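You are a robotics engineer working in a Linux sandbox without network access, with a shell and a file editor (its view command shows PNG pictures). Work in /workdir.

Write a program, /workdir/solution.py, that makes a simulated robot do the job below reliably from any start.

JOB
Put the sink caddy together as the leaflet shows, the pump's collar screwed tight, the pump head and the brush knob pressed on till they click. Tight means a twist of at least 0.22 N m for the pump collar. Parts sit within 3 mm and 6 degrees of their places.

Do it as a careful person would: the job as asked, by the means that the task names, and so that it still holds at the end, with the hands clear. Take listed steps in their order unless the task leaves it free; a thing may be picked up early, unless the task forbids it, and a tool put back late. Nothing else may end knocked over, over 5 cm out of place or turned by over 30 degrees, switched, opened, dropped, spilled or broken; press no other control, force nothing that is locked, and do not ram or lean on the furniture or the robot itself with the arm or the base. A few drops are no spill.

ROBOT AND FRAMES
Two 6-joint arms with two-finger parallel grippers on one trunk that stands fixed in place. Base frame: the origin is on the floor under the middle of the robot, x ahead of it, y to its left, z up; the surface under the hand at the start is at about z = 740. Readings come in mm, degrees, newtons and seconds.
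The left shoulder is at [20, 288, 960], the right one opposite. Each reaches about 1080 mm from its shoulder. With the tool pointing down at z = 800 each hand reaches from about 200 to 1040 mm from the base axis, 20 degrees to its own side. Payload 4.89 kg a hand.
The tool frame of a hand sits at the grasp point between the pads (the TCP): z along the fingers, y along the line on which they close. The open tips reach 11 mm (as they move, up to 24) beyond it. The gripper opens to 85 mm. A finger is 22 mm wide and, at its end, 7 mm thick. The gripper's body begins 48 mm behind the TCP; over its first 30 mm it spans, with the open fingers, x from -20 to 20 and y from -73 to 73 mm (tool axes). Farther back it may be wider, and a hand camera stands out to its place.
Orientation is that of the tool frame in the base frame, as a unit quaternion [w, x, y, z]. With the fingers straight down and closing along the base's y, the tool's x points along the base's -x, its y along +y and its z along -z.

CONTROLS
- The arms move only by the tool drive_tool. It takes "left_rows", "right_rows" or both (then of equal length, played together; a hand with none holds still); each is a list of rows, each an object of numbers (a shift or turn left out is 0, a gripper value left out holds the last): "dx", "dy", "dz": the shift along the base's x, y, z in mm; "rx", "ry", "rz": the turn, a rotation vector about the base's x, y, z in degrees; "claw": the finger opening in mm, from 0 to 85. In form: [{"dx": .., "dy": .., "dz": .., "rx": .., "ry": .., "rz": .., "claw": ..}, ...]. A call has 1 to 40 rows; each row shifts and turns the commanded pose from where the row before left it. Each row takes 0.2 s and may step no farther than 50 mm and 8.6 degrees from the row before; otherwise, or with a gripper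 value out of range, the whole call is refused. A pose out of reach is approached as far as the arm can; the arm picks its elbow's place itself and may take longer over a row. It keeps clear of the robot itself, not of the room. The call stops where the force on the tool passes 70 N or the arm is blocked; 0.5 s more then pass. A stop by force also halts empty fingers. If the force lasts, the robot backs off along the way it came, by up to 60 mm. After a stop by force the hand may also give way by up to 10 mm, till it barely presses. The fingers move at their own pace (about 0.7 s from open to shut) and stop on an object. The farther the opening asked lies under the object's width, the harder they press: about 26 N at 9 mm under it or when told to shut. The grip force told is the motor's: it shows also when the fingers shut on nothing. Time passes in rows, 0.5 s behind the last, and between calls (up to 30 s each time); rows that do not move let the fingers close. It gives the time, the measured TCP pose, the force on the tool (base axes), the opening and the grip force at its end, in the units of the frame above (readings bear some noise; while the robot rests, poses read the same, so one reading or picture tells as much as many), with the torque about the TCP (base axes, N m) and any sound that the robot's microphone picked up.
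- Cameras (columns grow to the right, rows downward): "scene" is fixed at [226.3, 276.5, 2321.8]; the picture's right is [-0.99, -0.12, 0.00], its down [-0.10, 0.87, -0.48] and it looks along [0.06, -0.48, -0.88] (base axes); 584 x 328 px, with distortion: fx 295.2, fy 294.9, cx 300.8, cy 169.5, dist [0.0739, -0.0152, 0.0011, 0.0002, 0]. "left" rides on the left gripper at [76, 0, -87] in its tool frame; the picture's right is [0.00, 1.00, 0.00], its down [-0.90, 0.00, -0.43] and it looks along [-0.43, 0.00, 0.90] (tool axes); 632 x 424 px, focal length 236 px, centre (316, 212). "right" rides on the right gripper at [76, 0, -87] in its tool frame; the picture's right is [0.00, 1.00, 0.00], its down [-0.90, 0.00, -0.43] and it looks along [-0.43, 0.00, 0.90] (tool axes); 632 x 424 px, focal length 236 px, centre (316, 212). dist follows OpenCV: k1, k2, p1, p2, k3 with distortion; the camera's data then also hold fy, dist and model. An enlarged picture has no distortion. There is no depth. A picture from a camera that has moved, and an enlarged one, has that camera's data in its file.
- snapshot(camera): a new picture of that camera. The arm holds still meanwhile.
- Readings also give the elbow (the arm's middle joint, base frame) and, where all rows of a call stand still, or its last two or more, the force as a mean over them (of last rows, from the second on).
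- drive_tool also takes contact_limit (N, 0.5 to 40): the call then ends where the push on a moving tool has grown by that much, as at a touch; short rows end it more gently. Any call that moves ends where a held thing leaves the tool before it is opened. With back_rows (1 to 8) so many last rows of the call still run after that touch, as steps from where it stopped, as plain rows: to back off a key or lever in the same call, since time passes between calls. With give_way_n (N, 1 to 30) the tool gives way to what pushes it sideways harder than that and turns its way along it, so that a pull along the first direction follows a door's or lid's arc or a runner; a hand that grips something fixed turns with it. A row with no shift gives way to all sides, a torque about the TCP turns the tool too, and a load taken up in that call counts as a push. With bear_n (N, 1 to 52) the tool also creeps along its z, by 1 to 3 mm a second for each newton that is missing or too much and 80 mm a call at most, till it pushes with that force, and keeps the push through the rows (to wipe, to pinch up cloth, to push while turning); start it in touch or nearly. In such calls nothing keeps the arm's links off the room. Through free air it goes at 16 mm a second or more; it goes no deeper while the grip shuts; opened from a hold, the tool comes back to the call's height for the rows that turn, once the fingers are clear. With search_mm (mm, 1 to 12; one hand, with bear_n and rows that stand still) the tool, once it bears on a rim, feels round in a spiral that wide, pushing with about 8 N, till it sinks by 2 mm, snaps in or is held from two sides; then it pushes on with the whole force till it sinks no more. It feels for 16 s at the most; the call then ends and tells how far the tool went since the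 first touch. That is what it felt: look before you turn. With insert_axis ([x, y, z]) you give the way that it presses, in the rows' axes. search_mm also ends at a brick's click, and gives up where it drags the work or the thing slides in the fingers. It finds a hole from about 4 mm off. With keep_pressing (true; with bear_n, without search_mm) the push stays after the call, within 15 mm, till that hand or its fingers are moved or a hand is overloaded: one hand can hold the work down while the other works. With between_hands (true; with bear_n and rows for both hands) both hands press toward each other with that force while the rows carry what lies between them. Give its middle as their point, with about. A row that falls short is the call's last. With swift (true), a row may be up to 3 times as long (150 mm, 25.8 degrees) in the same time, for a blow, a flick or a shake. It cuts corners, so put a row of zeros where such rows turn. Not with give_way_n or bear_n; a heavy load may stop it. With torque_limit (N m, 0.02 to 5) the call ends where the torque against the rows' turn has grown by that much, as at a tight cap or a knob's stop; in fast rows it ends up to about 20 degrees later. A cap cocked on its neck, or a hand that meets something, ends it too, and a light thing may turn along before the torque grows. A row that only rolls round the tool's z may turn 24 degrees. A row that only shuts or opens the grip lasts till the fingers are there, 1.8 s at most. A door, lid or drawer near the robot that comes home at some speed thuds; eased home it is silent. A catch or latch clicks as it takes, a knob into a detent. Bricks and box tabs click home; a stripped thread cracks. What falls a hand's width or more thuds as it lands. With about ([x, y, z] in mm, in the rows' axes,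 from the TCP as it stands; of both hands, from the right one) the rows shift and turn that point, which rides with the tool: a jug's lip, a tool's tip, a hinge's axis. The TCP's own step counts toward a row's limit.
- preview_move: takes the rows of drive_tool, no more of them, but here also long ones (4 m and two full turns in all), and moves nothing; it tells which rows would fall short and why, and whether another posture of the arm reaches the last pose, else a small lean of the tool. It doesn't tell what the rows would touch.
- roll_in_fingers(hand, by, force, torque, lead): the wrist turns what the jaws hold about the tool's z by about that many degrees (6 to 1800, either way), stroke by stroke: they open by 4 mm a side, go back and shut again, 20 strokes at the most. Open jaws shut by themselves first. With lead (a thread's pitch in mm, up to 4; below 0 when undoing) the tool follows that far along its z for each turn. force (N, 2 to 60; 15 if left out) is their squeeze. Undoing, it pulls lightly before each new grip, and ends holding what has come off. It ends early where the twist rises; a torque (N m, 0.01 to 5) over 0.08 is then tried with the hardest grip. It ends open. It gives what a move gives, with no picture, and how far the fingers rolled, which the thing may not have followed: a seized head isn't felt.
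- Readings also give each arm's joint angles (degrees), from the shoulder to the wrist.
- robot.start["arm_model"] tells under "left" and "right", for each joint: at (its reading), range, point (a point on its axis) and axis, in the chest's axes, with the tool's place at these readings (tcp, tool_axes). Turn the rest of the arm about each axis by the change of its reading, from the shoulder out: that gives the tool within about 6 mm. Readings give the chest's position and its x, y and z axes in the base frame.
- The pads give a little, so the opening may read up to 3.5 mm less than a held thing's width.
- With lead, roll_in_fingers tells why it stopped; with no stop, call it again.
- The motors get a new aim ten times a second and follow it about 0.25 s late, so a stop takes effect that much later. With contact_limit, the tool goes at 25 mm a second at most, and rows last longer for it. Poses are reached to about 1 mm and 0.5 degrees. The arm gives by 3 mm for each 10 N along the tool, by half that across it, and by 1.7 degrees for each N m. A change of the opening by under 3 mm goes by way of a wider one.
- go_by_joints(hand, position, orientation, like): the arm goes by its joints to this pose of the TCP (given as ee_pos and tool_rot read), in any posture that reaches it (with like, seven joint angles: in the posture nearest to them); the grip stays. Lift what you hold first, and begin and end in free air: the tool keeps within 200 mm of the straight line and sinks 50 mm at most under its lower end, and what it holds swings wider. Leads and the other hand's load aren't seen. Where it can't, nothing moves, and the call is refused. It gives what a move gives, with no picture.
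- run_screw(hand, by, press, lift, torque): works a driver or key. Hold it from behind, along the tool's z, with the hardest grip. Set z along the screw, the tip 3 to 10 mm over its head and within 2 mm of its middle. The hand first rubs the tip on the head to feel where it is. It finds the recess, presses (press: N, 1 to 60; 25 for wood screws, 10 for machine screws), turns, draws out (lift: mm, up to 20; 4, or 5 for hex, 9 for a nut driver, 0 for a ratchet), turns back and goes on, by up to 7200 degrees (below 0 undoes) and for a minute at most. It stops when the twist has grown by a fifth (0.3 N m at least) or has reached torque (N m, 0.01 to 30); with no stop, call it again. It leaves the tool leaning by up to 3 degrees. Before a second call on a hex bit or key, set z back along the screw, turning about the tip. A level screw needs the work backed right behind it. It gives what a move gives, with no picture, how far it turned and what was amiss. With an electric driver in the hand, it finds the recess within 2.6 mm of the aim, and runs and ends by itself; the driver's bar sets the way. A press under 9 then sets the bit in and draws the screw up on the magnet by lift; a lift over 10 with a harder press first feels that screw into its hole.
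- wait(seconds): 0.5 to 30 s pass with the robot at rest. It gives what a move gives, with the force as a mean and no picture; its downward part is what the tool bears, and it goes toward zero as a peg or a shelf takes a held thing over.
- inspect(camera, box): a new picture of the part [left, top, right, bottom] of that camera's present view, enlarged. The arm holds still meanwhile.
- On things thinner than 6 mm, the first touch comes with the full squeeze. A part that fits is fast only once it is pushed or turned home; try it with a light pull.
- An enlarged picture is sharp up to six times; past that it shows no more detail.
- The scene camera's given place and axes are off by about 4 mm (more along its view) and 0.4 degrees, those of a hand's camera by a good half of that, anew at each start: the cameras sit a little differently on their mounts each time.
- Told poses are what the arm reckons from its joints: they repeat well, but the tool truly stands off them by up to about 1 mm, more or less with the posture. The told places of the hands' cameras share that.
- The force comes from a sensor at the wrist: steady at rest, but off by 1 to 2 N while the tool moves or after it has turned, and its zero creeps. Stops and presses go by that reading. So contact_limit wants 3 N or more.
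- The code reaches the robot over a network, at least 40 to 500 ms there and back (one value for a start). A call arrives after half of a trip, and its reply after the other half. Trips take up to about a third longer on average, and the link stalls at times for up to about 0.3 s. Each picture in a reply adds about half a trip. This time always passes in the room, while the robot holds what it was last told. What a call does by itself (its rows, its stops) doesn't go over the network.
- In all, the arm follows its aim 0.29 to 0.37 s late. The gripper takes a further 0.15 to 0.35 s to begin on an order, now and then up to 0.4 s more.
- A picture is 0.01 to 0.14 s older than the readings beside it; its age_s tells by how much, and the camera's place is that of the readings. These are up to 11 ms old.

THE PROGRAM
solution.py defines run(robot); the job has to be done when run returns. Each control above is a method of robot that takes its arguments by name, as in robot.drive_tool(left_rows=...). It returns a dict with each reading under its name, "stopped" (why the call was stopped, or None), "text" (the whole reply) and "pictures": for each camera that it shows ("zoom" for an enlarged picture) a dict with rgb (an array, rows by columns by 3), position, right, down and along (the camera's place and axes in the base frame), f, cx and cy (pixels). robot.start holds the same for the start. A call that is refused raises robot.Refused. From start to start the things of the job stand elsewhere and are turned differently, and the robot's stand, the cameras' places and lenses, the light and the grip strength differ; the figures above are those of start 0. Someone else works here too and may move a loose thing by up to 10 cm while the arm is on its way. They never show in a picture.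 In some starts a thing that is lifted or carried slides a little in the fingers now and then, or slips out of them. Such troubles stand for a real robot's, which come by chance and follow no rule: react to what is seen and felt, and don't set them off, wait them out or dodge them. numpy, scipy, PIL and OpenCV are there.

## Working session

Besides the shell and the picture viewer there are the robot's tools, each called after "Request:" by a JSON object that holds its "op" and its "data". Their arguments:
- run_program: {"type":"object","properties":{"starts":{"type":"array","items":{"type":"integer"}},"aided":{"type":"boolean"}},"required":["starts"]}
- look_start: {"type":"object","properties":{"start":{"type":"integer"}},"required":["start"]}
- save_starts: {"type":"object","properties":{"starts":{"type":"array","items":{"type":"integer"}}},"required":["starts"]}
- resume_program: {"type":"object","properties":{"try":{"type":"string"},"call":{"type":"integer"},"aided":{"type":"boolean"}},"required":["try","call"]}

Start 0 reads:
time_s: 0.0
left_ee_pos: [545.3, 132.8, 1049.2]
left_tool_rot: [0.001, 0.0, 1.0, -0.001]
left_ft_force: [0.0, 0.0, 0.0]
left_moment: [0.0, 0.0, 0.0]
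left_grip_width: 85.2
left_grip_force: 0.0
left_joint angles: [16.8, 8.9, 0.0, 94.2, 103.2, 90.0, 16.8]
left_elbow: [121.1, 394.1, 1380.1]
right_ee_pos: [605.6, -280.7, 1007.9]
right_tool_rot: [0.001, 0.001, 1.0, 0.0]
right_ft_force: [0.0, 0.0, 0.0]
right_moment: [0.0, 0.0, 0.0]
right_grip_width: 85.2
right_grip_force: 0.0
right_joint angles: [0.6, 10.4, 0.0, 98.7, 109.1, 90.0, 0.7]
right_elbow: [136.1, -412.1, 1378.0]
chest position: [-0.1, 0.2, 960.1]
chest axes: [[1.0, -0.0004, 0.0], [0.0004, 1.0, 0.0], [0.0, 0.0, 1.0]]
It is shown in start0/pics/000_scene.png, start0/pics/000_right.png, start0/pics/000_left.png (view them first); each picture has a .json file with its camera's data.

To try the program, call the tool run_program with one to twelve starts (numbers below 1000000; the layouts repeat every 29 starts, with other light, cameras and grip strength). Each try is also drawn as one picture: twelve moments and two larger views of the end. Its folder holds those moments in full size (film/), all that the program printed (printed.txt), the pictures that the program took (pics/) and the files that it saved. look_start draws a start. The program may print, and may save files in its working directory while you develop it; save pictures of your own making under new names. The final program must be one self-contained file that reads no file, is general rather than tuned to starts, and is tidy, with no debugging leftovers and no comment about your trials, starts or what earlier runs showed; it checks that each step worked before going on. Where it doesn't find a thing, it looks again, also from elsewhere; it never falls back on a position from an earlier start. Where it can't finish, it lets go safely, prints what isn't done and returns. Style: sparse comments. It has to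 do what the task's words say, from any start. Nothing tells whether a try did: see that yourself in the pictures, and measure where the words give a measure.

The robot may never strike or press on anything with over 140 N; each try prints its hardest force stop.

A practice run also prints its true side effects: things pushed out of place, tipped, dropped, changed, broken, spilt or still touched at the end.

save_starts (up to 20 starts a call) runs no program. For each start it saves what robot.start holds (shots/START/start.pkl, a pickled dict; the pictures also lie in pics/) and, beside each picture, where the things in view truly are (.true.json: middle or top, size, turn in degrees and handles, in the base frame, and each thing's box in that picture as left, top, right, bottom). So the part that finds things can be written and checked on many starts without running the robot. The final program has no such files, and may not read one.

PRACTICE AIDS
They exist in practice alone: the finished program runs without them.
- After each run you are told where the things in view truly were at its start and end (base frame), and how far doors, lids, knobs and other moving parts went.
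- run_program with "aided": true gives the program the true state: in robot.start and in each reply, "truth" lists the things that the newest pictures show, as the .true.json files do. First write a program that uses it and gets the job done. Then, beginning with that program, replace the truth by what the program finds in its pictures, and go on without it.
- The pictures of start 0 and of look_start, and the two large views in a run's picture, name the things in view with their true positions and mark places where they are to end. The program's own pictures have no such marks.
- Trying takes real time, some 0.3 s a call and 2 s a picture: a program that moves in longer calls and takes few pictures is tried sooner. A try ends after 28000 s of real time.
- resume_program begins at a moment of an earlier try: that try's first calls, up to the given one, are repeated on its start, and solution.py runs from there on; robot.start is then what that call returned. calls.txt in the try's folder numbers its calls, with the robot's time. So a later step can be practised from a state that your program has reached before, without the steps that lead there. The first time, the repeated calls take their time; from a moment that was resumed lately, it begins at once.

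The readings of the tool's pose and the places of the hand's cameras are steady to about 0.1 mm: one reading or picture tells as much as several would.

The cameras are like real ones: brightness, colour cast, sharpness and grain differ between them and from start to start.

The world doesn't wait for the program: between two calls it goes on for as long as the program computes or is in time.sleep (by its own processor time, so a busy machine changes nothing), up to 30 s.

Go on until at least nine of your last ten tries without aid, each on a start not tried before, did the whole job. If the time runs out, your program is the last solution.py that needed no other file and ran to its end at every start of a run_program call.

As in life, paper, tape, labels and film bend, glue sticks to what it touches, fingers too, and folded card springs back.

```bash
cd /workdir; ls -laR . | head -50; cat start0/pics/*.json; nproc; python3 -c "import cv2, scipy, numpy; print(cv2.__version__, scipy.__version__, numpy.__version__)"
```

```text
.:
total 16
drwxr-xr-x  4 agent agent 4096 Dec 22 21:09 .
drwxr-xr-x 22 root  root  4096 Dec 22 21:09 ..
drwxr-xr-x  2 agent agent 4096 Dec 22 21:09 pics
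drwxr-xr-x  3 agent agent 4096 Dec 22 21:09 start0

./pics:
total 8
drwxr-xr-x 2 agent agent 4096 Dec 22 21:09 .
drwxr-xr-x 4 agent agent 4096 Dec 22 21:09 ..

./start0:
total 12
drwxr-xr-x 3 agent agent 4096 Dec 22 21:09 .
drwxr-xr-x 4 agent agent 4096 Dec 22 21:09 ..
drwxr-xr-x 2 agent agent 4096 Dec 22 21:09 pics

./start0/pics:
total 1020
drwxr-xr-x 2 agent agent   4096 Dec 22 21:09 .
drwxr-xr-x 3 agent agent   4096 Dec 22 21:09 ..
-rw-r--r-- 1 agent agent    194 Jan  1  1970 000_left.json
-rw-r--r-- 1 agent agent 349204 Jan  1  1970 000_left.png
-rw-r--r-- 1 agent agent    196 Jan  1  1970 000_right.json
-rw-r--r-- 1 agent agent 355607 Jan  1  1970 000_right.png
-rw-r--r-- 1 agent agent    273 Jan  1  1970 000_scene.json
-rw-r--r-- 1 agent agent 314790 Jan  1  1970 000_scene.png
{"position": [469.4, 133.1, 1135.2], "right": [0.0011, 1.0, -0.001], "down": [0.9018, -0.0006, 0.4323], "along": [0.4323, -0.0014, -0.9018], "f": 235.6, "cx": 316.0, "cy": 212.0, "age_s": 0.087}{"position": [528.6, -279.4, 1095.1], "right": [0.0019, 1.0, -0.0008], "down": [0.9018, -0.0014, 0.4323], "along": [0.4323, -0.0015, -0.9018], "f": 235.6, "cx": 316.0, "cy": 212.0, "age_s": 0.111}{"position": [226.3, 276.5, 2321.8], "right": [-0.9929, -0.1193, 0.0], "down": [-0.1044, 0.8688, -0.484], "along": [0.0578, -0.4806, -0.875], "f": 295.2, "cx": 300.8, "cy": 169.5, "fy": 294.9, "dist": [0.0739, -0.0152, 0.0011, 0.0002, 0], "model": "radial", "age_s": 0.081}2
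4.12.0 1.16.1 2.3.5
```

View /workdir/start0/pics/000_scene.png

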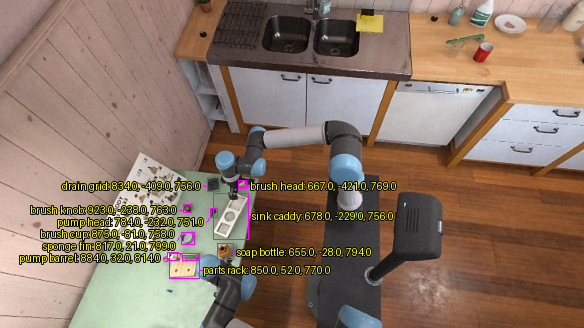

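View /workdir/start0/pics/000_right.png

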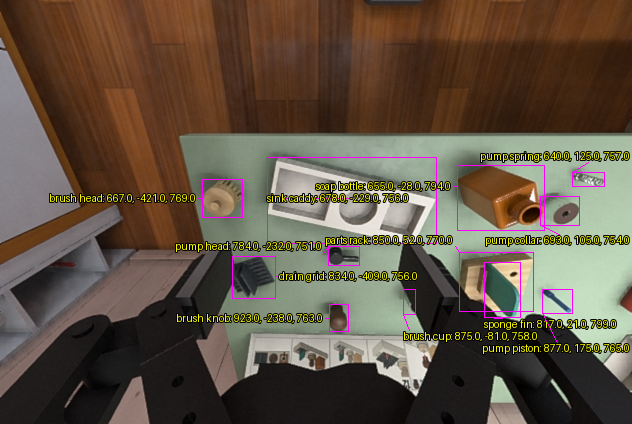

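View /workdir/start0/pics/000_left.png

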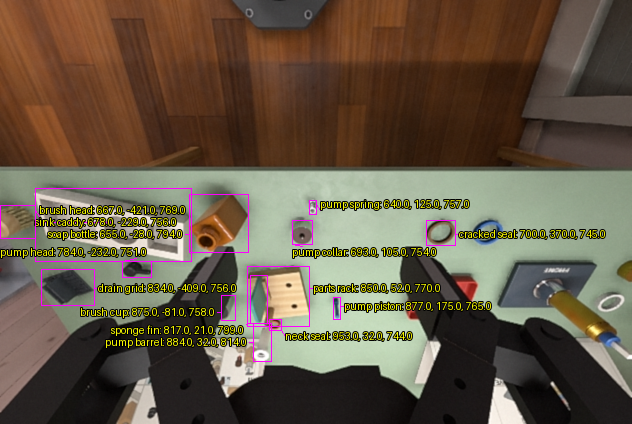

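Request:
{"op": "save_starts", "data": {"starts": [0,1,2,3,4,5,6,7,8,9,10,11,12,13,14,15,16,17,18,19]}}

```text
shots/0: start.pkl, pics/000_scene.true.json, pics/000_right.true.json, pics/000_left.true.json
shots/1: start.pkl, pics/000_scene.true.json, pics/000_right.true.json, pics/000_left.true.json
shots/2: start.pkl, pics/000_scene.true.json, pics/000_right.true.json, pics/000_left.true.json
shots/3: start.pkl, pics/000_scene.true.json, pics/000_right.true.json, pics/000_left.true.json
shots/4: start.pkl, pics/000_scene.true.json, pics/000_right.true.json, pics/000_left.true.json
shots/5: start.pkl, pics/000_scene.true.json, pics/000_right.true.json, pics/000_left.true.json
shots/6: start.pkl, pics/000_scene.true.json, pics/000_right.true.json, pics/000_left.true.json
shots/7: start.pkl, pics/000_scene.true.json, pics/000_right.true.json, pics/000_left.true.json
shots/8: start.pkl, pics/000_scene.true.json, pics/000_right.true.json, pics/000_left.true.json
shots/9: start.pkl, pics/000_scene.true.json, pics/000_right.true.json, pics/000_left.true.json
shots/10: start.pkl, pics/000_scene.true.json, pics/000_right.true.json, pics/000_left.true.json
shots/11: start.pkl, pics/000_scene.true.json, pics/000_right.true.json, pics/000_left.true.json
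shots/12: start.pkl, pics/000_scene.true.json, pics/000_right.true.json, pics/000_left.true.json
shots/13: start.pkl, pics/000_scene.true.json, pics/000_right.true.json, pics/000_left.true.json
shots/14: start.pkl, pics/000_scene.true.json, pics/000_right.true.json, pics/000_left.true.json
shots/15: start.pkl, pics/000_scene.true.json, pics/000_right.true.json, pics/000_left.true.json
shots/16: start.pkl, pics/000_scene.true.json, pics/000_right.true.json, pics/000_left.true.json
shots/17: start.pkl, pics/000_scene.true.json, pics/000_right.true.json, pics/000_left.true.json
shots/18: start.pkl, pics/000_scene.true.json, pics/000_right.true.json, pics/000_left.true.json
shots/19: start.pkl, pics/000_scene.true.json, pics/000_right.true.json, pics/000_left.true.json
```

Request:
{"op": "save_starts", "data": {"starts": [20,21,22,23,24,25,26,27,28]}}

```text
shots/20: start.pkl, pics/000_scene.true.json, pics/000_right.true.json, pics/000_left.true.json
shots/21: start.pkl, pics/000_scene.true.json, pics/000_right.true.json, pics/000_left.true.json
shots/22: start.pkl, pics/000_scene.true.json, pics/000_right.true.json, pics/000_left.true.json
shots/23: start.pkl, pics/000_scene.true.json, pics/000_right.true.json, pics/000_left.true.json
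shots/24: start.pkl, pics/000_scene.true.json, pics/000_right.true.json, pics/000_left.true.json
shots/25: start.pkl, pics/000_scene.true.json, pics/000_right.true.json, pics/000_left.true.json
shots/26: start.pkl, pics/000_scene.true.json, pics/000_right.true.json, pics/000_left.true.json
shots/27: start.pkl, pics/000_scene.true.json, pics/000_right.true.json, pics/000_left.true.json
shots/28: start.pkl, pics/000_scene.true.json, pics/000_right.true.json, pics/000_left.true.json
```

```bash
cd /workdir; cat shots/0/pics/000_scene.true.json; echo; cat shots/0/pics/000_left.true.json; echo; python3 -c "
import pickle
d=pickle.load(open('shots/0/start.pkl','rb'))
for k,v in d.items():
    if k!='pictures': print(k, v)
    else: print({a:list(b.keys()) for a,b in v.items()})
"; pip list 2>/dev/null; free -g; which gcc g++ cc
```

```text
{"time_s": 0.0, "things": [{"name": "sink caddy", "centre": [678.0, -229.0, 756.0], "size": [240.0, 84.0, 32.0], "yaw": -104.0, "tilt": 0, "foot_top_z": [740.0, 772.0], "box": [213, 193, 248, 239]}, {"name": "drain grid", "centre": [834.0, -409.0, 756.0], "size": [80.0, 64.0, 32.0], "yaw": -70.0, "tilt": 0, "foot_top_z": [740.0, 772.0], "box": [207, 177, 219, 191]}, {"name": "sponge fin", "centre": [817.0, 21.0, 799.0], "size": [6.0, 60.0, 75.0], "yaw": -81.0, "tilt": 0, "foot_top_z": [762.0, 837.0], "box": [182, 255, 198, 260]}, {"name": "brush cup", "centre": [875.0, -81.0, 758.0], "size": [56.0, 56.0, 36.0], "yaw": -35.0, "tilt": 0, "foot_top_z": [740.0, 776.0], "box": [181, 232, 194, 244]}, {"name": "brush head", "centre": [667.0, -421.0, 769.0], "size": [45.0, 45.0, 58.0], "yaw": 61.0, "tilt": 0, "foot_top_z": [740.0, 798.0], "box": [238, 180, 246, 188]}, {"name": "soap bottle", "centre": [655.0, -28.0, 794.0], "size": [52.0, 52.0, 108.0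], "yaw": 28.0, "tilt": 0, "foot_top_z": [740.0, 848.0], "box": [217, 243, 233, 259]}, {"name": "neck seal", "centre": [953.0, 32.0, 744.0], "size": [28.0, 28.0, 8.0], "yaw": -110.0, "tilt": 0, "foot_top_z": [740.0, 748.0]}, {"name": "pump barrel", "centre": [884.0, 32.0, 814.0], "size": [28.0, 28.0, 104.0], "yaw": -81.0, "tilt": 0, "foot_top_z": [762.0, 866.0], "box": [167, 252, 177, 260]}, {"name": "pump spring", "centre": [640.0, 125.0, 757.0], "size": [11.0, 11.0, 34.0], "yaw": -82.0, "tilt": 0, "foot_top_z": [740.0, 774.0]}, {"name": "pump piston", "centre": [877.0, 175.0, 765.0], "size": [13.0, 13.0, 50.0], "yaw": -44.0, "tilt": 0, "foot_top_z": [740.0, 790.0]}, {"name": "brush knob", "centre": [923.0, -238.0, 763.0], "size": [36.0, 36.0, 46.0], "yaw": 117.0, "tilt": 0, "foot_top_z": [740.0, 786.0], "box": [183, 204, 191, 212]}, {"name": "pump collar", "centre": [693.0, 105.0, 754.0], "size": [37.0, 37.0, 29.0], "yaw": -39.0, "tilt": 0, "foot_top_z": [740.0, 769.0]}, {"name": "pump head", "centre": [784.0, -232.0, 751.0], "size": [26.0, 53.0, 22.0], "yaw": 176.0, "tilt": 0, "foot_top_z": [740.0, 762.0], "box": [210, 208, 217, 217]}, {"name": "cracked seal", "centre": [700.0, 370.0, 745.0], "size": [51.0, 51.0, 10.0], "yaw": -90.0, "tilt": 0, "foot_top_z": [740.0, 750.0]}, {"name": "parts rack", "centre": [850.0, 52.0, 770.0], "size": [110.0, 120.0, 60.0], "yaw": -81.0, "tilt": 0, "foot_top_z": [740.0, 800.0], "box": [169, 253, 199, 278]}]}
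{"time_s": 0.0, "things": [{"name": "sink caddy", "centre": [678.0, -229.0, 756.0], "size": [240.0, 84.0, 32.0], "yaw": -104.0, "tilt": 0, "foot_top_z": [740.0, 772.0], "box": [35, 188, 191, 261]}, {"name": "drain grid", "centre": [834.0, -409.0, 756.0], "size": [80.0, 64.0, 32.0], "yaw": -70.0, "tilt": 0, "foot_top_z": [740.0, 772.0], "box": [41, 269, 94, 305]}, {"name": "sponge fin", "centre": [817.0, 21.0, 799.0], "size": [6.0, 60.0, 75.0], "yaw": -81.0, "tilt": 0, "foot_top_z": [762.0, 837.0], "box": [250, 275, 267, 323]}, {"name": "brush cup", "centre": [875.0, -81.0, 758.0], "size": [56.0, 56.0, 36.0], "yaw": -35.0, "tilt": 0, "foot_top_z": [740.0, 776.0], "box": [221, 295, 235, 320]}, {"name": "brush head", "centre": [667.0, -421.0, 769.0], "size": [45.0, 45.0, 58.0], "yaw": 61.0, "tilt": 0, "foot_top_z": [740.0, 798.0], "box": [0, 205, 35, 238]}, {"name": "soap bottle", "centre": [655.0, -28.0, 794.0], "size": [52.0, 52.0, 108.0], "yaw": 28.0, "tilt": 0, "foot_top_z": [740.0, 848.0], "box": [189, 194, 248, 252]}, {"name": "neck seal", "centre": [953.0, 32.0, 744.0], "size": [28.0, 28.0, 8.0], "yaw": -110.0, "tilt": 0, "foot_top_z": [740.0, 748.0], "box": [269, 319, 281, 330]}, {"name": "pump barrel", "centre": [884.0, 32.0, 814.0], "size": [28.0, 28.0, 104.0], "yaw": -81.0, "tilt": 0, "foot_top_z": [762.0, 866.0], "box": [253, 323, 271, 361]}, {"name": "pump spring", "centre": [640.0, 125.0, 757.0], "size": [11.0, 11.0, 34.0], "yaw": -82.0, "tilt": 0, "foot_top_z": [740.0, 774.0], "box": [309, 200, 316, 214]}, {"name": "pump piston", "centre": [877.0, 175.0, 765.0], "size": [13.0, 13.0, 50.0], "yaw": -44.0, "tilt": 0, "foot_top_z": [740.0, 790.0], "box": [333, 297, 340, 319]}, {"name": "brush knob", "centre": [923.0, -238.0, 763.0], "size": [36.0, 36.0, 46.0], "yaw":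 117.0, "tilt": 0, "foot_top_z": [740.0, 786.0]}, {"name": "pump collar", "centre": [693.0, 105.0, 754.0], "size": [37.0, 37.0, 29.0], "yaw": -39.0, "tilt": 0, "foot_top_z": [740.0, 769.0], "box": [292, 220, 312, 244]}, {"name": "pump head", "centre": [784.0, -232.0, 751.0], "size": [26.0, 53.0, 22.0], "yaw": 176.0, "tilt": 0, "foot_top_z": [740.0, 762.0], "box": [122, 261, 151, 277]}, {"name": "cracked seal", "centre": [700.0, 370.0, 745.0], "size": [51.0, 51.0, 10.0], "yaw": -90.0, "tilt": 0, "foot_top_z": [740.0, 750.0], "box": [426, 220, 455, 245]}, {"name": "parts rack", "centre": [850.0, 52.0, 770.0], "size": [110.0, 120.0, 60.0], "yaw": -81.0, "tilt": 0, "foot_top_z": [740.0, 800.0], "box": [247, 266, 309, 326]}]}
stopped None
text time_s: 0.0
left_ee_pos: [545.3, 132.8, 1049.2]
left_tool_rot: [0.001, 0.0, 1.0, -0.001]
left_ft_force: [0.0, 0.0, 0.0]
left_moment: [0.0, 0.0, 0.0]
left_grip_width: 85.2
left_grip_force: 0.0
left_joint angles: [16.8, 8.9, 0.0, 94.2, 103.2, 90.0, 16.8]
left_elbow: [121.1, 394.1, 1380.1]
right_ee_pos: [605.6, -280.7, 1007.9]
right_tool_rot: [0.001, 0.001, 1.0, 0.0]
right_ft_force: [0.0, 0.0, 0.0]
right_moment: [0.0, 0.0, 0.0]
right_grip_width: 85.2
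right_grip_force: 0.0
right_joint angles: [0.6, 10.4, 0.0, 98.7, 109.1, 90.0, 0.7]
right_elbow: [136.1, -412.1, 1378.0]
chest position: [-0.1, 0.2, 960.1]
chest axes: [[1.0, -0.0004, 0.0], [0.0004, 1.0, 0.0], [0.0, 0.0, 1.0]]
time_s 0.0
left_ee_pos [545.3, 132.8, 1049.2]
left_tool_rot [0.001, 0.0, 1.0, -0.001]
left_ft_force [0.0, 0.0, 0.0]
left_moment [0.0, 0.0, 0.0]
left_grip_width 85.2
left_grip_force 0.0
left_joint angles [16.8, 8.9, 0.0, 94.2, 103.2, 90.0, 16.8]
left_elbow [121.1, 394.1, 1380.1]
right_ee_pos [605.6, -280.7, 1007.9]
right_tool_rot [0.001, 0.001, 1.0, 0.0]
right_ft_force [0.0, 0.0, 0.0]
right_moment [0.0, 0.0, 0.0]
right_grip_width 85.2
right_grip_force 0.0
right_joint angles [0.6, 10.4, 0.0, 98.7, 109.1, 90.0, 0.7]
right_elbow [136.1, -412.1, 1378.0]
chest position [-0.1, 0.2, 960.1]
chest axes [[1.0, -0.0004, 0.0], [0.0004, 1.0, 0.0], [0.0, 0.0, 1.0]]
{'scene': ['position', 'right', 'down', 'along', 'f', 'cx', 'cy', 'fy', 'dist', 'model', 'age_s', 'rgb'], 'right': ['position', 'right', 'down', 'along', 'f', 'cx', 'cy', 'age_s', 'rgb'], 'left': ['position', 'right', 'down', 'along', 'f', 'cx', 'cy', 'age_s', 'rgb']}
arm_model {'left': {'at': [16.83, 8.86, 0.0, 94.23, 103.16, 89.97, 16.83], 'range': [[-170.0, 170.0], [-95.0, 112.0], [0.0, 0.0], [2.0, 164.0], [-66.0, 273.0], [-170.0, 170.0], [-175.0, 175.0]], 'point': [[60.0, 420.0, 0.0], [20.1, 287.9, 0.0], [20.1, 287.9, 0.0], [120.7, 394.3, 419.9], [486.1, 283.8, 331.1], [449.4, 162.2, 331.1], [545.2, 133.2, 231.3]], 'axis': [[0.0, 0.0, -1.0], [0.2895, 0.9572, 0.0], [0.0, 0.0, 0.0], [0.2895, 0.9572, 0.0], [-0.2895, -0.9572, 0.0], [0.9572, -0.2895, 0.0012], [-0.001, 0.0009, 1.0]], 'slides': [False, False, False, False, False, False, False], 'tcp': [545.3, 133.1, 89.2], 'tool_axes': [[-1.0, 0.0, -0.001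], [0.0, 1.0, -0.0009], [0.001, -0.0009, -1.0]]}, 'right': {'at': [0.61, 10.35, 0.0, 98.73, 109.14, 90.04, 0.67], 'range': [[-170.0, 170.0], [-95.0, 112.0], [0.0, 0.0], [2.0, 164.0], [-66.0, 273.0], [-170.0, 170.0], [-175.0, 175.0]], 'point': [[60.0, -420.0, 0.0], [58.5, -282.0, 0.0], [58.5, -282.0, 0.0], [136.3, -412.2, 418.1], [506.7, -408.2, 289.9], [505.4, -281.2, 289.9], [605.5, -280.2, 190.0]], 'axis': [[0.0, 0.0, 1.0], [-0.0107, 0.9999, 0.0], [0.0, 0.0, 0.0], [-0.0107, 0.9999, 0.0], [0.0107, -0.9999, 0.0], [-0.9999, -0.0107, -0.001], [0.001, -0.0006, -1.0]], 'slides': [False, False, False, False, False, False, False], 'tcp': [605.6, -280.3, 48.0], 'tool_axes': [[-1.0, 0.0009, -0.001], [0.0009, 1.0, -0.0006], [0.001, -0.0006, -1.0]]}}
               total        used        free      shared  buff/cache   available
Mem:               3           0           3           0           0           3
Swap:              0           0           0which: no gcc in (/usr/local/sbin:/usr/local/bin:/usr/sbin:/usr/bin:/sbin:/bin)
which: no g++ in (/usr/local/sbin:/usr/local/bin:/usr/sbin:/usr/bin:/sbin:/bin)
which: no cc in (/usr/local/sbin:/usr/local/bin:/usr/sbin:/usr/bin:/sbin:/bin)
```

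```bash
cd /workdir; python3 -c "
import json,glob
T={}
for s in range(29):
    d={}
    for c in ['scene','left','right']:
        for t in json.load(open(f'shots/{s}/pics/000_{c}.true.json'))['things']:
            d[t['name']]=t
    T[s]=d
names=sorted({n for d in T.values() for n in d})
for n in names:
    print(n)
    print('  sizes',{tuple(T[s][n]['size']) for s in T if n in T[s]}, 'tilt',{T[s][n]['tilt'] for s in T if n in T[s]}, 'z',{tuple(T[s][n]['foot_top_z']) for s in T if n in T[s]})
    print('  ',' '.join('%d:(%d,%d,%d)'%(s,*T[s][n]['centre'][:2],T[s][n]['yaw']) for s in T if n in T[s]))
"; python3 -c "
import sys; print(sys.version)
import pkgutil; print([m.name for m in pkgutil.iter_modules() if 'site-packages' in str(m.module_finder)])"
```

```text
brush cup
  sizes {(56.0, 56.0, 36.0)} tilt {0} z {(740.0, 776.0)}
   0:(875,-81,-35) 1:(692,-244,-110) 2:(788,-229,-175) 3:(912,-229,149) 4:(716,167,170) 5:(901,-290,85) 6:(734,-210,152) 7:(878,152,111) 8:(629,-128,-87) 9:(881,-356,32) 10:(815,-306,-62) 11:(797,-266,-23) 12:(570,-175,148) 13:(922,-145,31) 14:(877,-213,-150) 15:(700,-327,-97) 16:(685,-116,24) 17:(942,-168,-5) 18:(845,157,-1) 19:(903,-96,102) 20:(825,-231,103) 21:(643,-13,36) 22:(708,-226,145) 23:(734,-85,-56) 24:(672,-166,82) 25:(912,-308,-112) 26:(961,-108,-102) 27:(1023,-202,95) 28:(629,-189,-131)
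brush head
  sizes {(45.0, 45.0, 58.0)} tilt {0} z {(740.0, 798.0)}
   0:(667,-421,61) 1:(661,7,-82) 2:(952,-316,53) 3:(928,-312,-70) 4:(942,-31,-71) 5:(648,-175,-91) 6:(627,-19,-41) 7:(923,-106,161) 8:(746,-250,156) 9:(963,-224,-100) 10:(896,-215,-127) 11:(967,-177,174) 12:(425,35,-20) 13:(720,-314,20) 14:(848,-59,-92) 15:(651,-156,136) 16:(846,-437,-22) 17:(829,-140,154) 18:(840,-159,-138) 19:(871,-177,-24) 20:(987,-383,-141) 21:(835,-159,-153) 22:(640,-93,-139) 23:(667,-237,-40) 24:(681,-322,-178) 25:(856,-40,152) 26:(907,83,83) 27:(692,-316,-110) 28:(762,-63,0)
brush knob
  sizes {(36.0, 36.0, 46.0)} tilt {0} z {(740.0, 786.0)}
   0:(923,-238,117) 1:(911,-159,-58) 2:(881,-122,39) 3:(920,-394,-1) 4:(915,-108,-98) 5:(755,-256,-57) 6:(647,-119,120) 7:(704,165,-179) 8:(680,31,73) 9:(763,-338,-44) 10:(631,-17,8) 11:(660,-29,-138) 12:(461,-63,-171) 13:(635,-235,2) 14:(841,29,163) 15:(861,-318,132) 16:(917,-507,51) 17:(915,-264,-45) 18:(762,-195,23) 19:(638,-61,32) 20:(677,-438,140) 21:(714,-268,-110) 22:(604,152,114) 23:(835,-101,151) 24:(903,-131,-129) 25:(909,-196,-67) 26:(666,-135,110) 27:(656,-188,-102) 28:(824,-14,-157)
cracked seal
  sizes {(51.0, 51.0, 10.0)} tilt {0} z {(740.0, 750.0)}
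   0:(700,370,-90) 1:(700,470,-90) 2:(700,470,-90) 3:(700,370,-90) 4:(700,570,-90) 5:(700,470,-90) 7:(700,570,-90) 8:(700,420,-90) 10:(700,420,-90) 11:(700,420,-90) 13:(700,370,-90) 14:(700,570,-90) 15:(700,470,-90) 16:(700,270,-90) 18:(700,570,-90) 19:(700,520,-90) 20:(700,370,-90) 21:(700,520,-90) 23:(700,370,-90) 24:(700,420,-90) 25:(700,470,-90) 26:(700,570,-90) 27:(700,470,-90)
drain grid
  sizes {(80.0, 64.0, 32.0)} tilt {0} z {(740.0, 772.0)}
   0:(834,-409,-70) 1:(822,-281,-56) 2:(843,-327,165) 3:(690,-323,108) 4:(676,-140,-25) 5:(634,-312,-70) 6:(838,-157,-29) 7:(828,-170,-25) 8:(723,-365,-33) 9:(661,-337,154) 10:(691,-320,-86) 11:(642,-184,85) 12:(542,9,119) 13:(866,-360,117) 14:(697,-155,-50) 15:(832,-195,-90) 16:(732,-255,85) 17:(699,-232,-163) 18:(652,-210,164) 19:(700,-172,-11) 20:(702,-352,-19) 21:(708,-127,55) 22:(537,27,120) 23:(726,-366,77) 24:(896,-334,-177) 25:(634,-53,176) 26:(753,-174,66) 27:(916,-235,168) 28:(535,-73,5)
leaflet
  sizes {(420.0, 193.0, 265.0)} tilt {0} z {(740.0, 1005.0)}
   12:(870,-105,-139) 22:(974,-212,-130) 28:(1005,-133,-125)
neck seal
  sizes {(28.0, 28.0, 8.0)} tilt {0} z {(740.0, 748.0)}
   0:(953,32,-110) 1:(902,276,42) 2:(816,179,22) 3:(632,-40,3) 4:(877,-18,-66) 5:(715,277,121) 6:(777,91,-154) 7:(687,310,-6) 8:(832,61,109) 9:(682,-26,16) 10:(623,-214,3) 11:(676,128,-4) 12:(812,329,94) 13:(758,53,46) 14:(626,186,105) 15:(879,288,-14) 16:(947,-12,121) 17:(953,126,-104) 18:(805,408,-127) 19:(867,-9,-116) 20:(621,154,79) 22:(853,-40,-4) 23:(749,16,-45) 24:(930,-28,-75) 25:(894,44,119) 26:(627,-23,-6) 27:(606,-104,-107) 28:(590,77,-9)
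new seal
  sizes {(51.0, 51.0, 10.0)} tilt {0} z {(740.0, 750.0)}
   1:(700,560,-90) 3:(700,460,-90) 4:(700,660,-90) 5:(700,560,-90) 11:(700,510,-90) 13:(700,460,-90) 14:(700,660,-90) 16:(700,360,-90) 20:(700,460,-90) 23:(700,460,-90) 25:(700,560,-90)
parts rack
  sizes {(110.0, 120.0, 60.0)} tilt {0} z {(740.0, 800.0)}
   0:(850,52,-81) 2:(931,129,-74) 4:(826,299,-95) 5:(789,99,-126) 7:(860,270,-90) 8:(844,166,-92) 10:(832,164,-126) 11:(895,119,-90) 12:(857,214,-139) 14:(772,309,-76) 15:(896,173,-86) 17:(794,199,-106) 18:(876,270,-101) 19:(907,230,-79) 21:(821,173,-75) 24:(851,116,-94) 25:(785,184,-106) 26:(826,283,-56) 27:(807,151,-89)
pump barrel
  sizes {(28.0, 28.0, 104.0)} tilt {0, 113, 85, 87, 90} z {(755.0, 788.0), (753.0, 791.0), (749.0, 795.0), (737.0, 810.0), (725.0, 774.0), (753.0, 790.0), (751.0, 792.0), (762.0, 866.0), (752.0, 792.0)}
   0:(884,32,-81) 1:(960,125,-84) 2:(908,145,113) 3:(949,105,52) 4:(831,335,-115) 5:(799,61,-126) 6:(1047,48,-136) 7:(848,283,77) 8:(867,187,150) 9:(945,82,-55) 10:(830,110,46) 11:(925,94,-90) 12:(887,188,-164) 13:(952,181,84) 14:(807,292,-76) 15:(928,150,-86) 16:(875,-32,-84) 17:(816,167,-106) 18:(835,319,78) 19:(941,211,-79) 20:(848,37,-88) 21:(856,157,-75) 22:(977,113,-138) 23:(934,113,104) 24:(879,89,-94) 25:(792,196,179) 26:(865,279,-56) 27:(838,127,-89) 28:(914,160,-144)
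pump collar
  sizes {(37.0, 37.0, 29.0)} tilt {0} z {(740.0, 769.0)}
   0:(693,105,-39) 1:(845,325,-84) 2:(653,5,-82) 3:(672,199,61) 4:(792,183,3) 5:(733,401,-30) 6:(792,193,-47) 7:(622,352,-18) 8:(629,128,-37) 9:(634,52,-22) 10:(983,126,118) 11:(631,187,-130) 12:(901,318,-120) 13:(669,-163,-95) 14:(924,90,159) 15:(784,54,-31) 16:(735,-18,-165) 17:(652,130,110) 18:(604,95,-10) 19:(806,333,170) 20:(715,159,-33) 21:(901,314,96) 22:(715,174,132) 23:(663,-3,-101) 24:(862,216,58) 25:(822,296,58) 26:(897,411,142) 27:(766,258,133) 28:(902,405,-122)
pump head
  sizes {(26.0, 53.0, 22.0)} tilt {0} z {(740.0, 762.0)}
   0:(784,-232,176) 1:(771,238,-2) 2:(641,-180,-107) 3:(771,259,0) 4:(616,368,-97) 5:(662,4,98) 6:(896,177,-39) 7:(916,-28,167) 8:(664,-255,-104) 9:(895,-125,38) 10:(674,165,-121) 11:(703,78,-90) 12:(1022,130,-124) 13:(684,149,5) 14:(646,405,3) 15:(687,161,115) 16:(810,161,-154) 17:(715,-101,26) 18:(730,387,-103) 19:(653,201,21) 20:(807,266,110) 21:(688,97,-70) 22:(931,8,-1) 23:(873,274,93) 24:(763,295,133) 25:(648,179,78) 26:(669,214,127) 27:(582,171,-28) 28:(815,271,-103)
pump piston
  sizes {(13.0, 13.0, 50.0)} tilt {0, 93} z {(748.0, 798.0), (736.0, 756.0), (740.0, 790.0)}
   0:(877,175,-44) 1:(963,29,131) 2:(751,116,10) 3:(820,118,-26) 4:(658,265,78) 5:(737,218,121) 6:(903,-92,-2) 7:(664,218,0) 8:(910,77,-11) 9:(735,17,-109) 10:(840,295,-38) 11:(637,122,99) 12:(774,293,-95) 13:(657,-74,-129) 14:(661,51,128) 15:(700,104,-147) 16:(904,-99,74) 17:(658,53,49) 18:(827,-46,84) 19:(956,0,151) 20:(883,235,-127) 21:(937,144,-16) 22:(712,261,94) 24:(757,63,-121) 25:(675,61,81) 26:(682,322,-120) 27:(925,176,147) 28:(933,24,-8)
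pump spring
  sizes {(11.0, 11.0, 34.0)} tilt {0, 90} z {(739.0, 752.0), (740.0, 774.0)}
   0:(640,125,-82) 1:(765,132,-141) 2:(687,-59,-37) 3:(791,163,11) 5:(705,216,-70) 6:(945,236,95) 7:(736,262,88) 8:(631,27,-83) 9:(711,-36,-109) 10:(658,-79,116) 11:(815,186,-118) 12:(712,6,-107) 13:(675,39,-59) 14:(874,299,6) 15:(743,344,-5) 16:(628,17,145) 17:(660,-22,-33) 18:(825,63,94) 19:(667,52,-36) 20:(820,-139,16) 21:(613,120,64) 22:(966,314,-134) 23:(695,58,22) 24:(618,105,155) 25:(876,-99,63) 26:(843,149,-54) 27:(816,292,92)
scrap tray
  sizes {(130.0, 110.0, 25.0)} tilt {0} z {(740.0, 765.0)}
   2:(860,500,-90) 3:(860,400,-90) 16:(860,300,-90) 19:(860,550,-90)
sink caddy
  sizes {(240.0, 84.0, 32.0)} tilt {0} z {(740.0, 772.0)}
   0:(678,-229,-104) 1:(763,-46,-91) 2:(780,-40,-90) 3:(742,-136,-86) 4:(717,27,175) 5:(828,-124,-26) 6:(800,-29,-136) 7:(746,-19,3) 8:(817,-85,-10) 9:(780,-140,-90) 10:(750,-83,-96) 11:(813,-79,-102) 12:(612,170,105) 13:(799,-138,-90) 14:(739,44,84) 15:(848,-70,171) 16:(867,-254,-69) 17:(811,22,-179) 18:(719,19,99) 19:(757,11,-93) 20:(680,-84,-89) 21:(850,-1,0) 22:(743,67,-141) 23:(856,-212,6) 24:(788,-88,-86) 25:(760,-70,-93) 26:(738,39,-87) 27:(799,16,-10) 28:(710,72,-130)
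soap bottle
  sizes {(52.0, 52.0, 108.0)} tilt {0} z {(740.0, 848.0)}
   0:(655,-28,28) 1:(875,31,158) 2:(728,264,-75) 3:(939,-91,-57) 4:(711,433,-71) 5:(636,277,92) 6:(969,-45,42) 7:(813,395,-106) 8:(750,325,-127) 9:(651,-114,-105) 10:(902,-41,90) 11:(954,-67,-30) 12:(788,87,179) 13:(726,251,23) 14:(784,458,-48) 15:(665,-31,46) 16:(673,120,-113) 17:(767,319,17) 18:(647,270,-133) 19:(786,227,-159) 20:(814,-54,114) 21:(695,228,-81) 22:(943,372,-7) 23:(742,224,7) 24:(669,244,62) 25:(658,315,-112) 26:(892,-15,87) 27:(722,364,-117) 28:(1010,275,-93)
sponge fin
  sizes {(6.0, 60.0, 75.0)} tilt {0} z {(762.0, 837.0)}
   0:(817,21,-81) 1:(893,118,-84) 2:(901,94,-74) 3:(871,43,-93) 4:(786,277,-95) 5:(743,101,-126) 6:(1000,97,-136) 7:(821,245,-90) 8:(805,143,-92) 9:(889,43,-55) 10:(787,167,-126) 11:(857,94,-90) 12:(813,227,-139) 13:(839,71,-85) 14:(741,275,-76) 15:(860,146,-86) 16:(808,-38,-84) 17:(751,185,-106) 18:(834,253,-101) 19:(874,198,-79) 20:(780,34,-88) 21:(791,140,-75) 22:(931,164,-138) 23:(840,84,-83) 24:(812,94,-94) 25:(742,171,-106) 26:(808,241,-56) 27:(770,125,-89) 28:(873,214,-144)
3.13.15 (main, Aug  5 2026, 12:25:43) [GCC 15.3.0]
['OpenGL', 'PIL', 'absl', 'etils', 'fsspec', 'glfw', 'importlib_resources', 'mujoco', 'numpy', 'scipy', 'typing_extensions', 'zipp']
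```

Request:
{"op": "look_start", "data": {"start": 1}}

```text
time_s: 0.0
left_ee_pos: [589.1, 346.4, 1074.8]
left_tool_rot: [0.0, 0.001, 1.0, 0.0]
left_ft_force: [0.0, 0.0, 0.0]
left_moment: [0.0, 0.0, 0.0]
left_grip_width: 85.1
left_grip_force: 0.0
left_joint angles: [-6.6, 4.1, 0.0, 95.7, 99.9, 90.0, -6.7]
left_elbow: [90.9, 417.1, 1384.0]
right_ee_pos: [538.9, -155.1, 1040.3]
right_tool_rot: [0.001, 0.001, 1.0, 0.0]
right_ft_force: [0.0, 0.0, 0.0]
right_moment: [0.0, 0.0, 0.0]
right_grip_width: 85.1
right_grip_force: 0.1
right_joint angles: [14.8, 6.9, 0.0, 97.8, 104.8, 90.0, 14.8]
right_elbow: [108.1, -400.0, 1381.9]
chest position: [0.0, -0.1, 960.2]
chest axes: [[1.0, -0.0004, 0.0], [0.0004, 1.0, 0.0], [0.0, 0.0, 1.0]]
pictures: runs/003_start1/pics/000_scene.png, runs/003_start1/pics/000_right.png, runs/003_start1/pics/000_left.png
```

```bash
cd /workdir; mkdir -p view; cat > mont.py <<'E'
import sys,cv2,numpy as np
def mont(files,out,cols=2,scale=1.0):
    ims=[cv2.imread(f) if isinstance(f,str) else f for f in files]
    ims=[cv2.resize(i,None,fx=scale,fy=scale,interpolation=cv2.INTER_CUBIC if scale>1 else cv2.INTER_AREA) for i in ims]
    h=max(i.shape[0] for i in ims);w=max(i.shape[1] for i in ims)
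    rows=(len(ims)+cols-1)//cols
    M=np.zeros((rows*h,cols*w,3),np.uint8)
    for k,i in enumerate(ims):
        r,c=divmod(k,cols);M[r*h:r*h+i.shape[0],c*w:c*w+i.shape[1]]=i
        if isinstance(files[k],str): cv2.putText(M,files[k][-40:],(c*w+3,r*h+12),0,0.4,(0,255,255),1)
    cv2.imwrite(out,M)
if __name__=='__main__':
    mont(sys.argv[4:],sys.argv[1],int(sys.argv[2]),float(sys.argv[3]))
E
python3 mont.py view/a.png 3 1 $(for s in 1 3 12 22; do for c in scene right left; do echo shots/$s/pics/000_$c.png; done; done)
```

```text
(no output)
```

View /workdir/view/a.png

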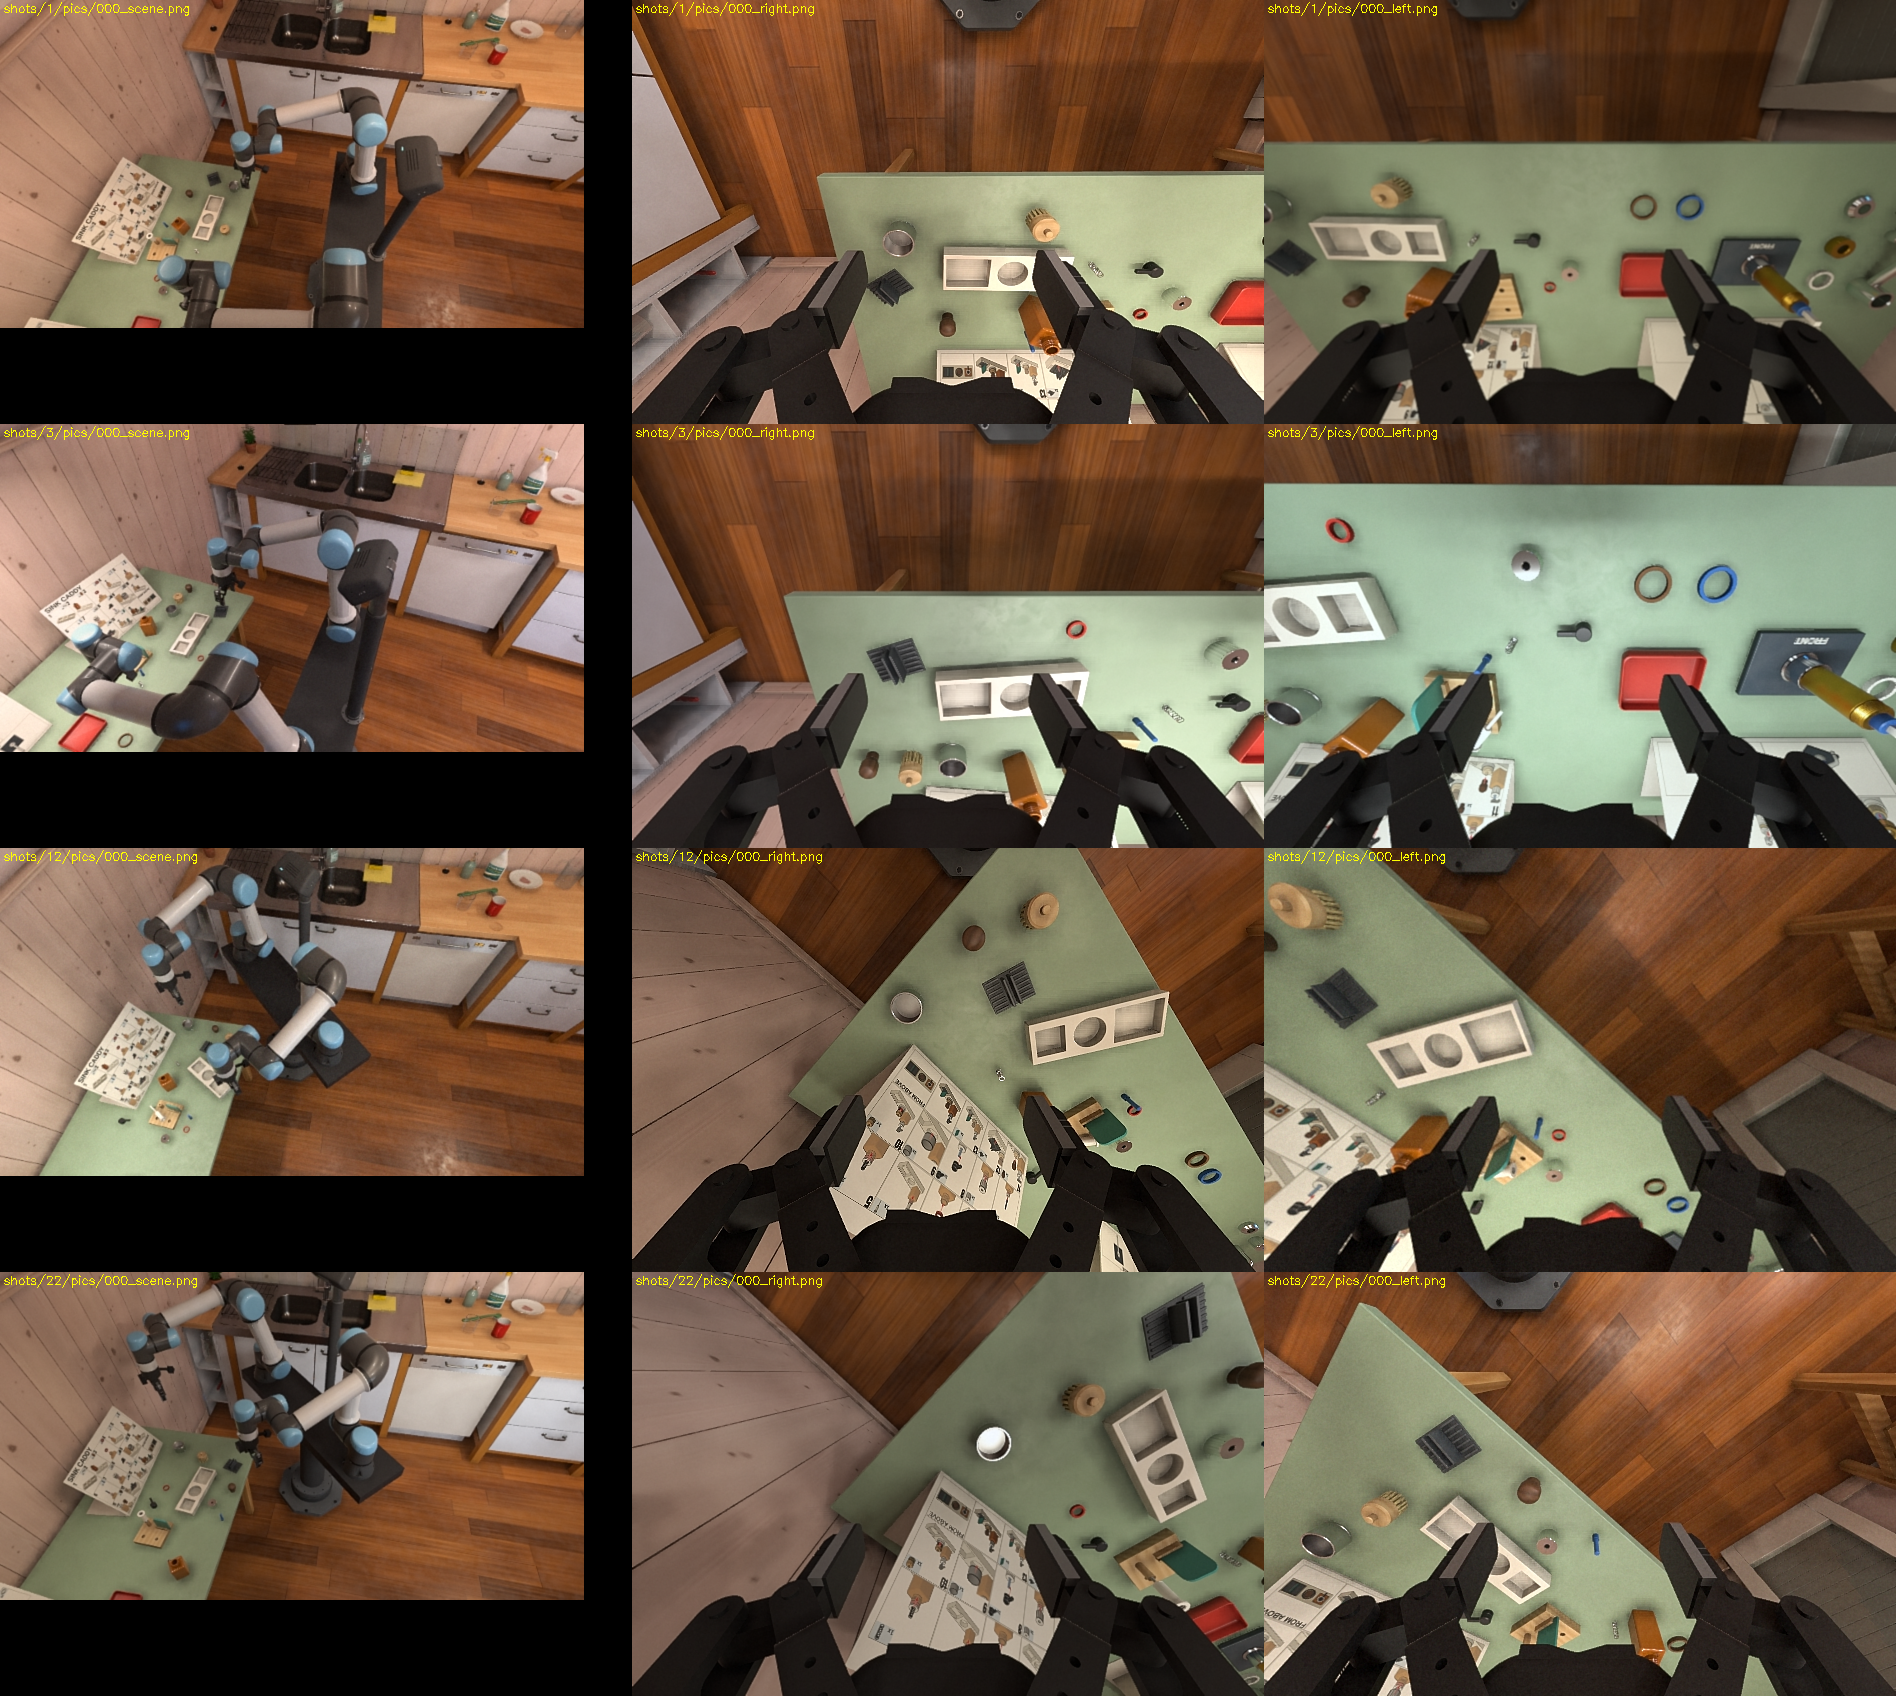

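```bash
cd /workdir; cat > lib0.py <<'E'
import numpy as np, cv2, pickle, time
from scipy.spatial.transform import Rotation as Rot
def q2R(q): return Rot.from_quat([q[1],q[2],q[3],q[0]]).as_matrix()
def R2q(R):
    q=Rot.from_matrix(R).as_quat(); return [q[3],q[0],q[1],q[2]]
def rot(ax,deg):
    a=np.array({'x':[1,0,0],'y':[0,1,0],'z':[0,0,1]}[ax] if isinstance(ax,str) else ax,float)
    return Rot.from_rotvec(a/np.linalg.norm(a)*np.radians(deg)).as_matrix()
DOWN=np.array([[-1.,0,0],[0,1,0],[0,0,-1]])
class B:
    def __init__(s,robot): s.r=robot; s.last=robot.start
    def pose(s,h): return np.array(s.last[h+'_ee_pos'],float), q2R(s.last[h+'_tool_rot'])
    def rows(s,h,p,R=None,claw=None,step=45):
        p0,R0=s.pose(h)
        d=np.array(p,float)-p0
        rv=np.zeros(3) if R is None else Rot.from_matrix(R@R0.T).as_rotvec(degrees=True)
        n=int(max(1,np.ceil(np.linalg.norm(d)/step),np.ceil(np.linalg.norm(rv)/8)))
        row=dict(zip(['dx','dy','dz','rx','ry','rz'],map(float,np.r_[d,rv]/n)))
        if claw is not None: row['claw']=claw
        return [dict(row) for _ in range(n)]
    def drive(s,h,rows,**k):
        s.last=s.r.drive_tool(**{h+'_rows':rows},**k); return s.last
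    def move(s,h,p,R=None,claw=None,step=45,**k):
        return s.drive(h,s.rows(h,p,R,claw,step),**k)
E
cat lib0.py > solution.py; cat >> solution.py <<'E'
def run(robot):
    b=B(robot)
    print(robot.start['truth'])
    t=time.time()
    r=b.move('right',[780,-150,1020],rot('y',-50)@DOWN)
    print(time.time()-t, r['text'], r.keys(), r['pictures'].keys())
    r=robot.snapshot(camera='right'); print(r['text'],r['truth'])
    r=robot.inspect(camera='right',box=[130,0,500,300]); print(r['text'], {k:(v if k!='rgb' else v.shape) for k,v in r['pictures']['zoom'].items()})
E
```

```text
(no output)
```

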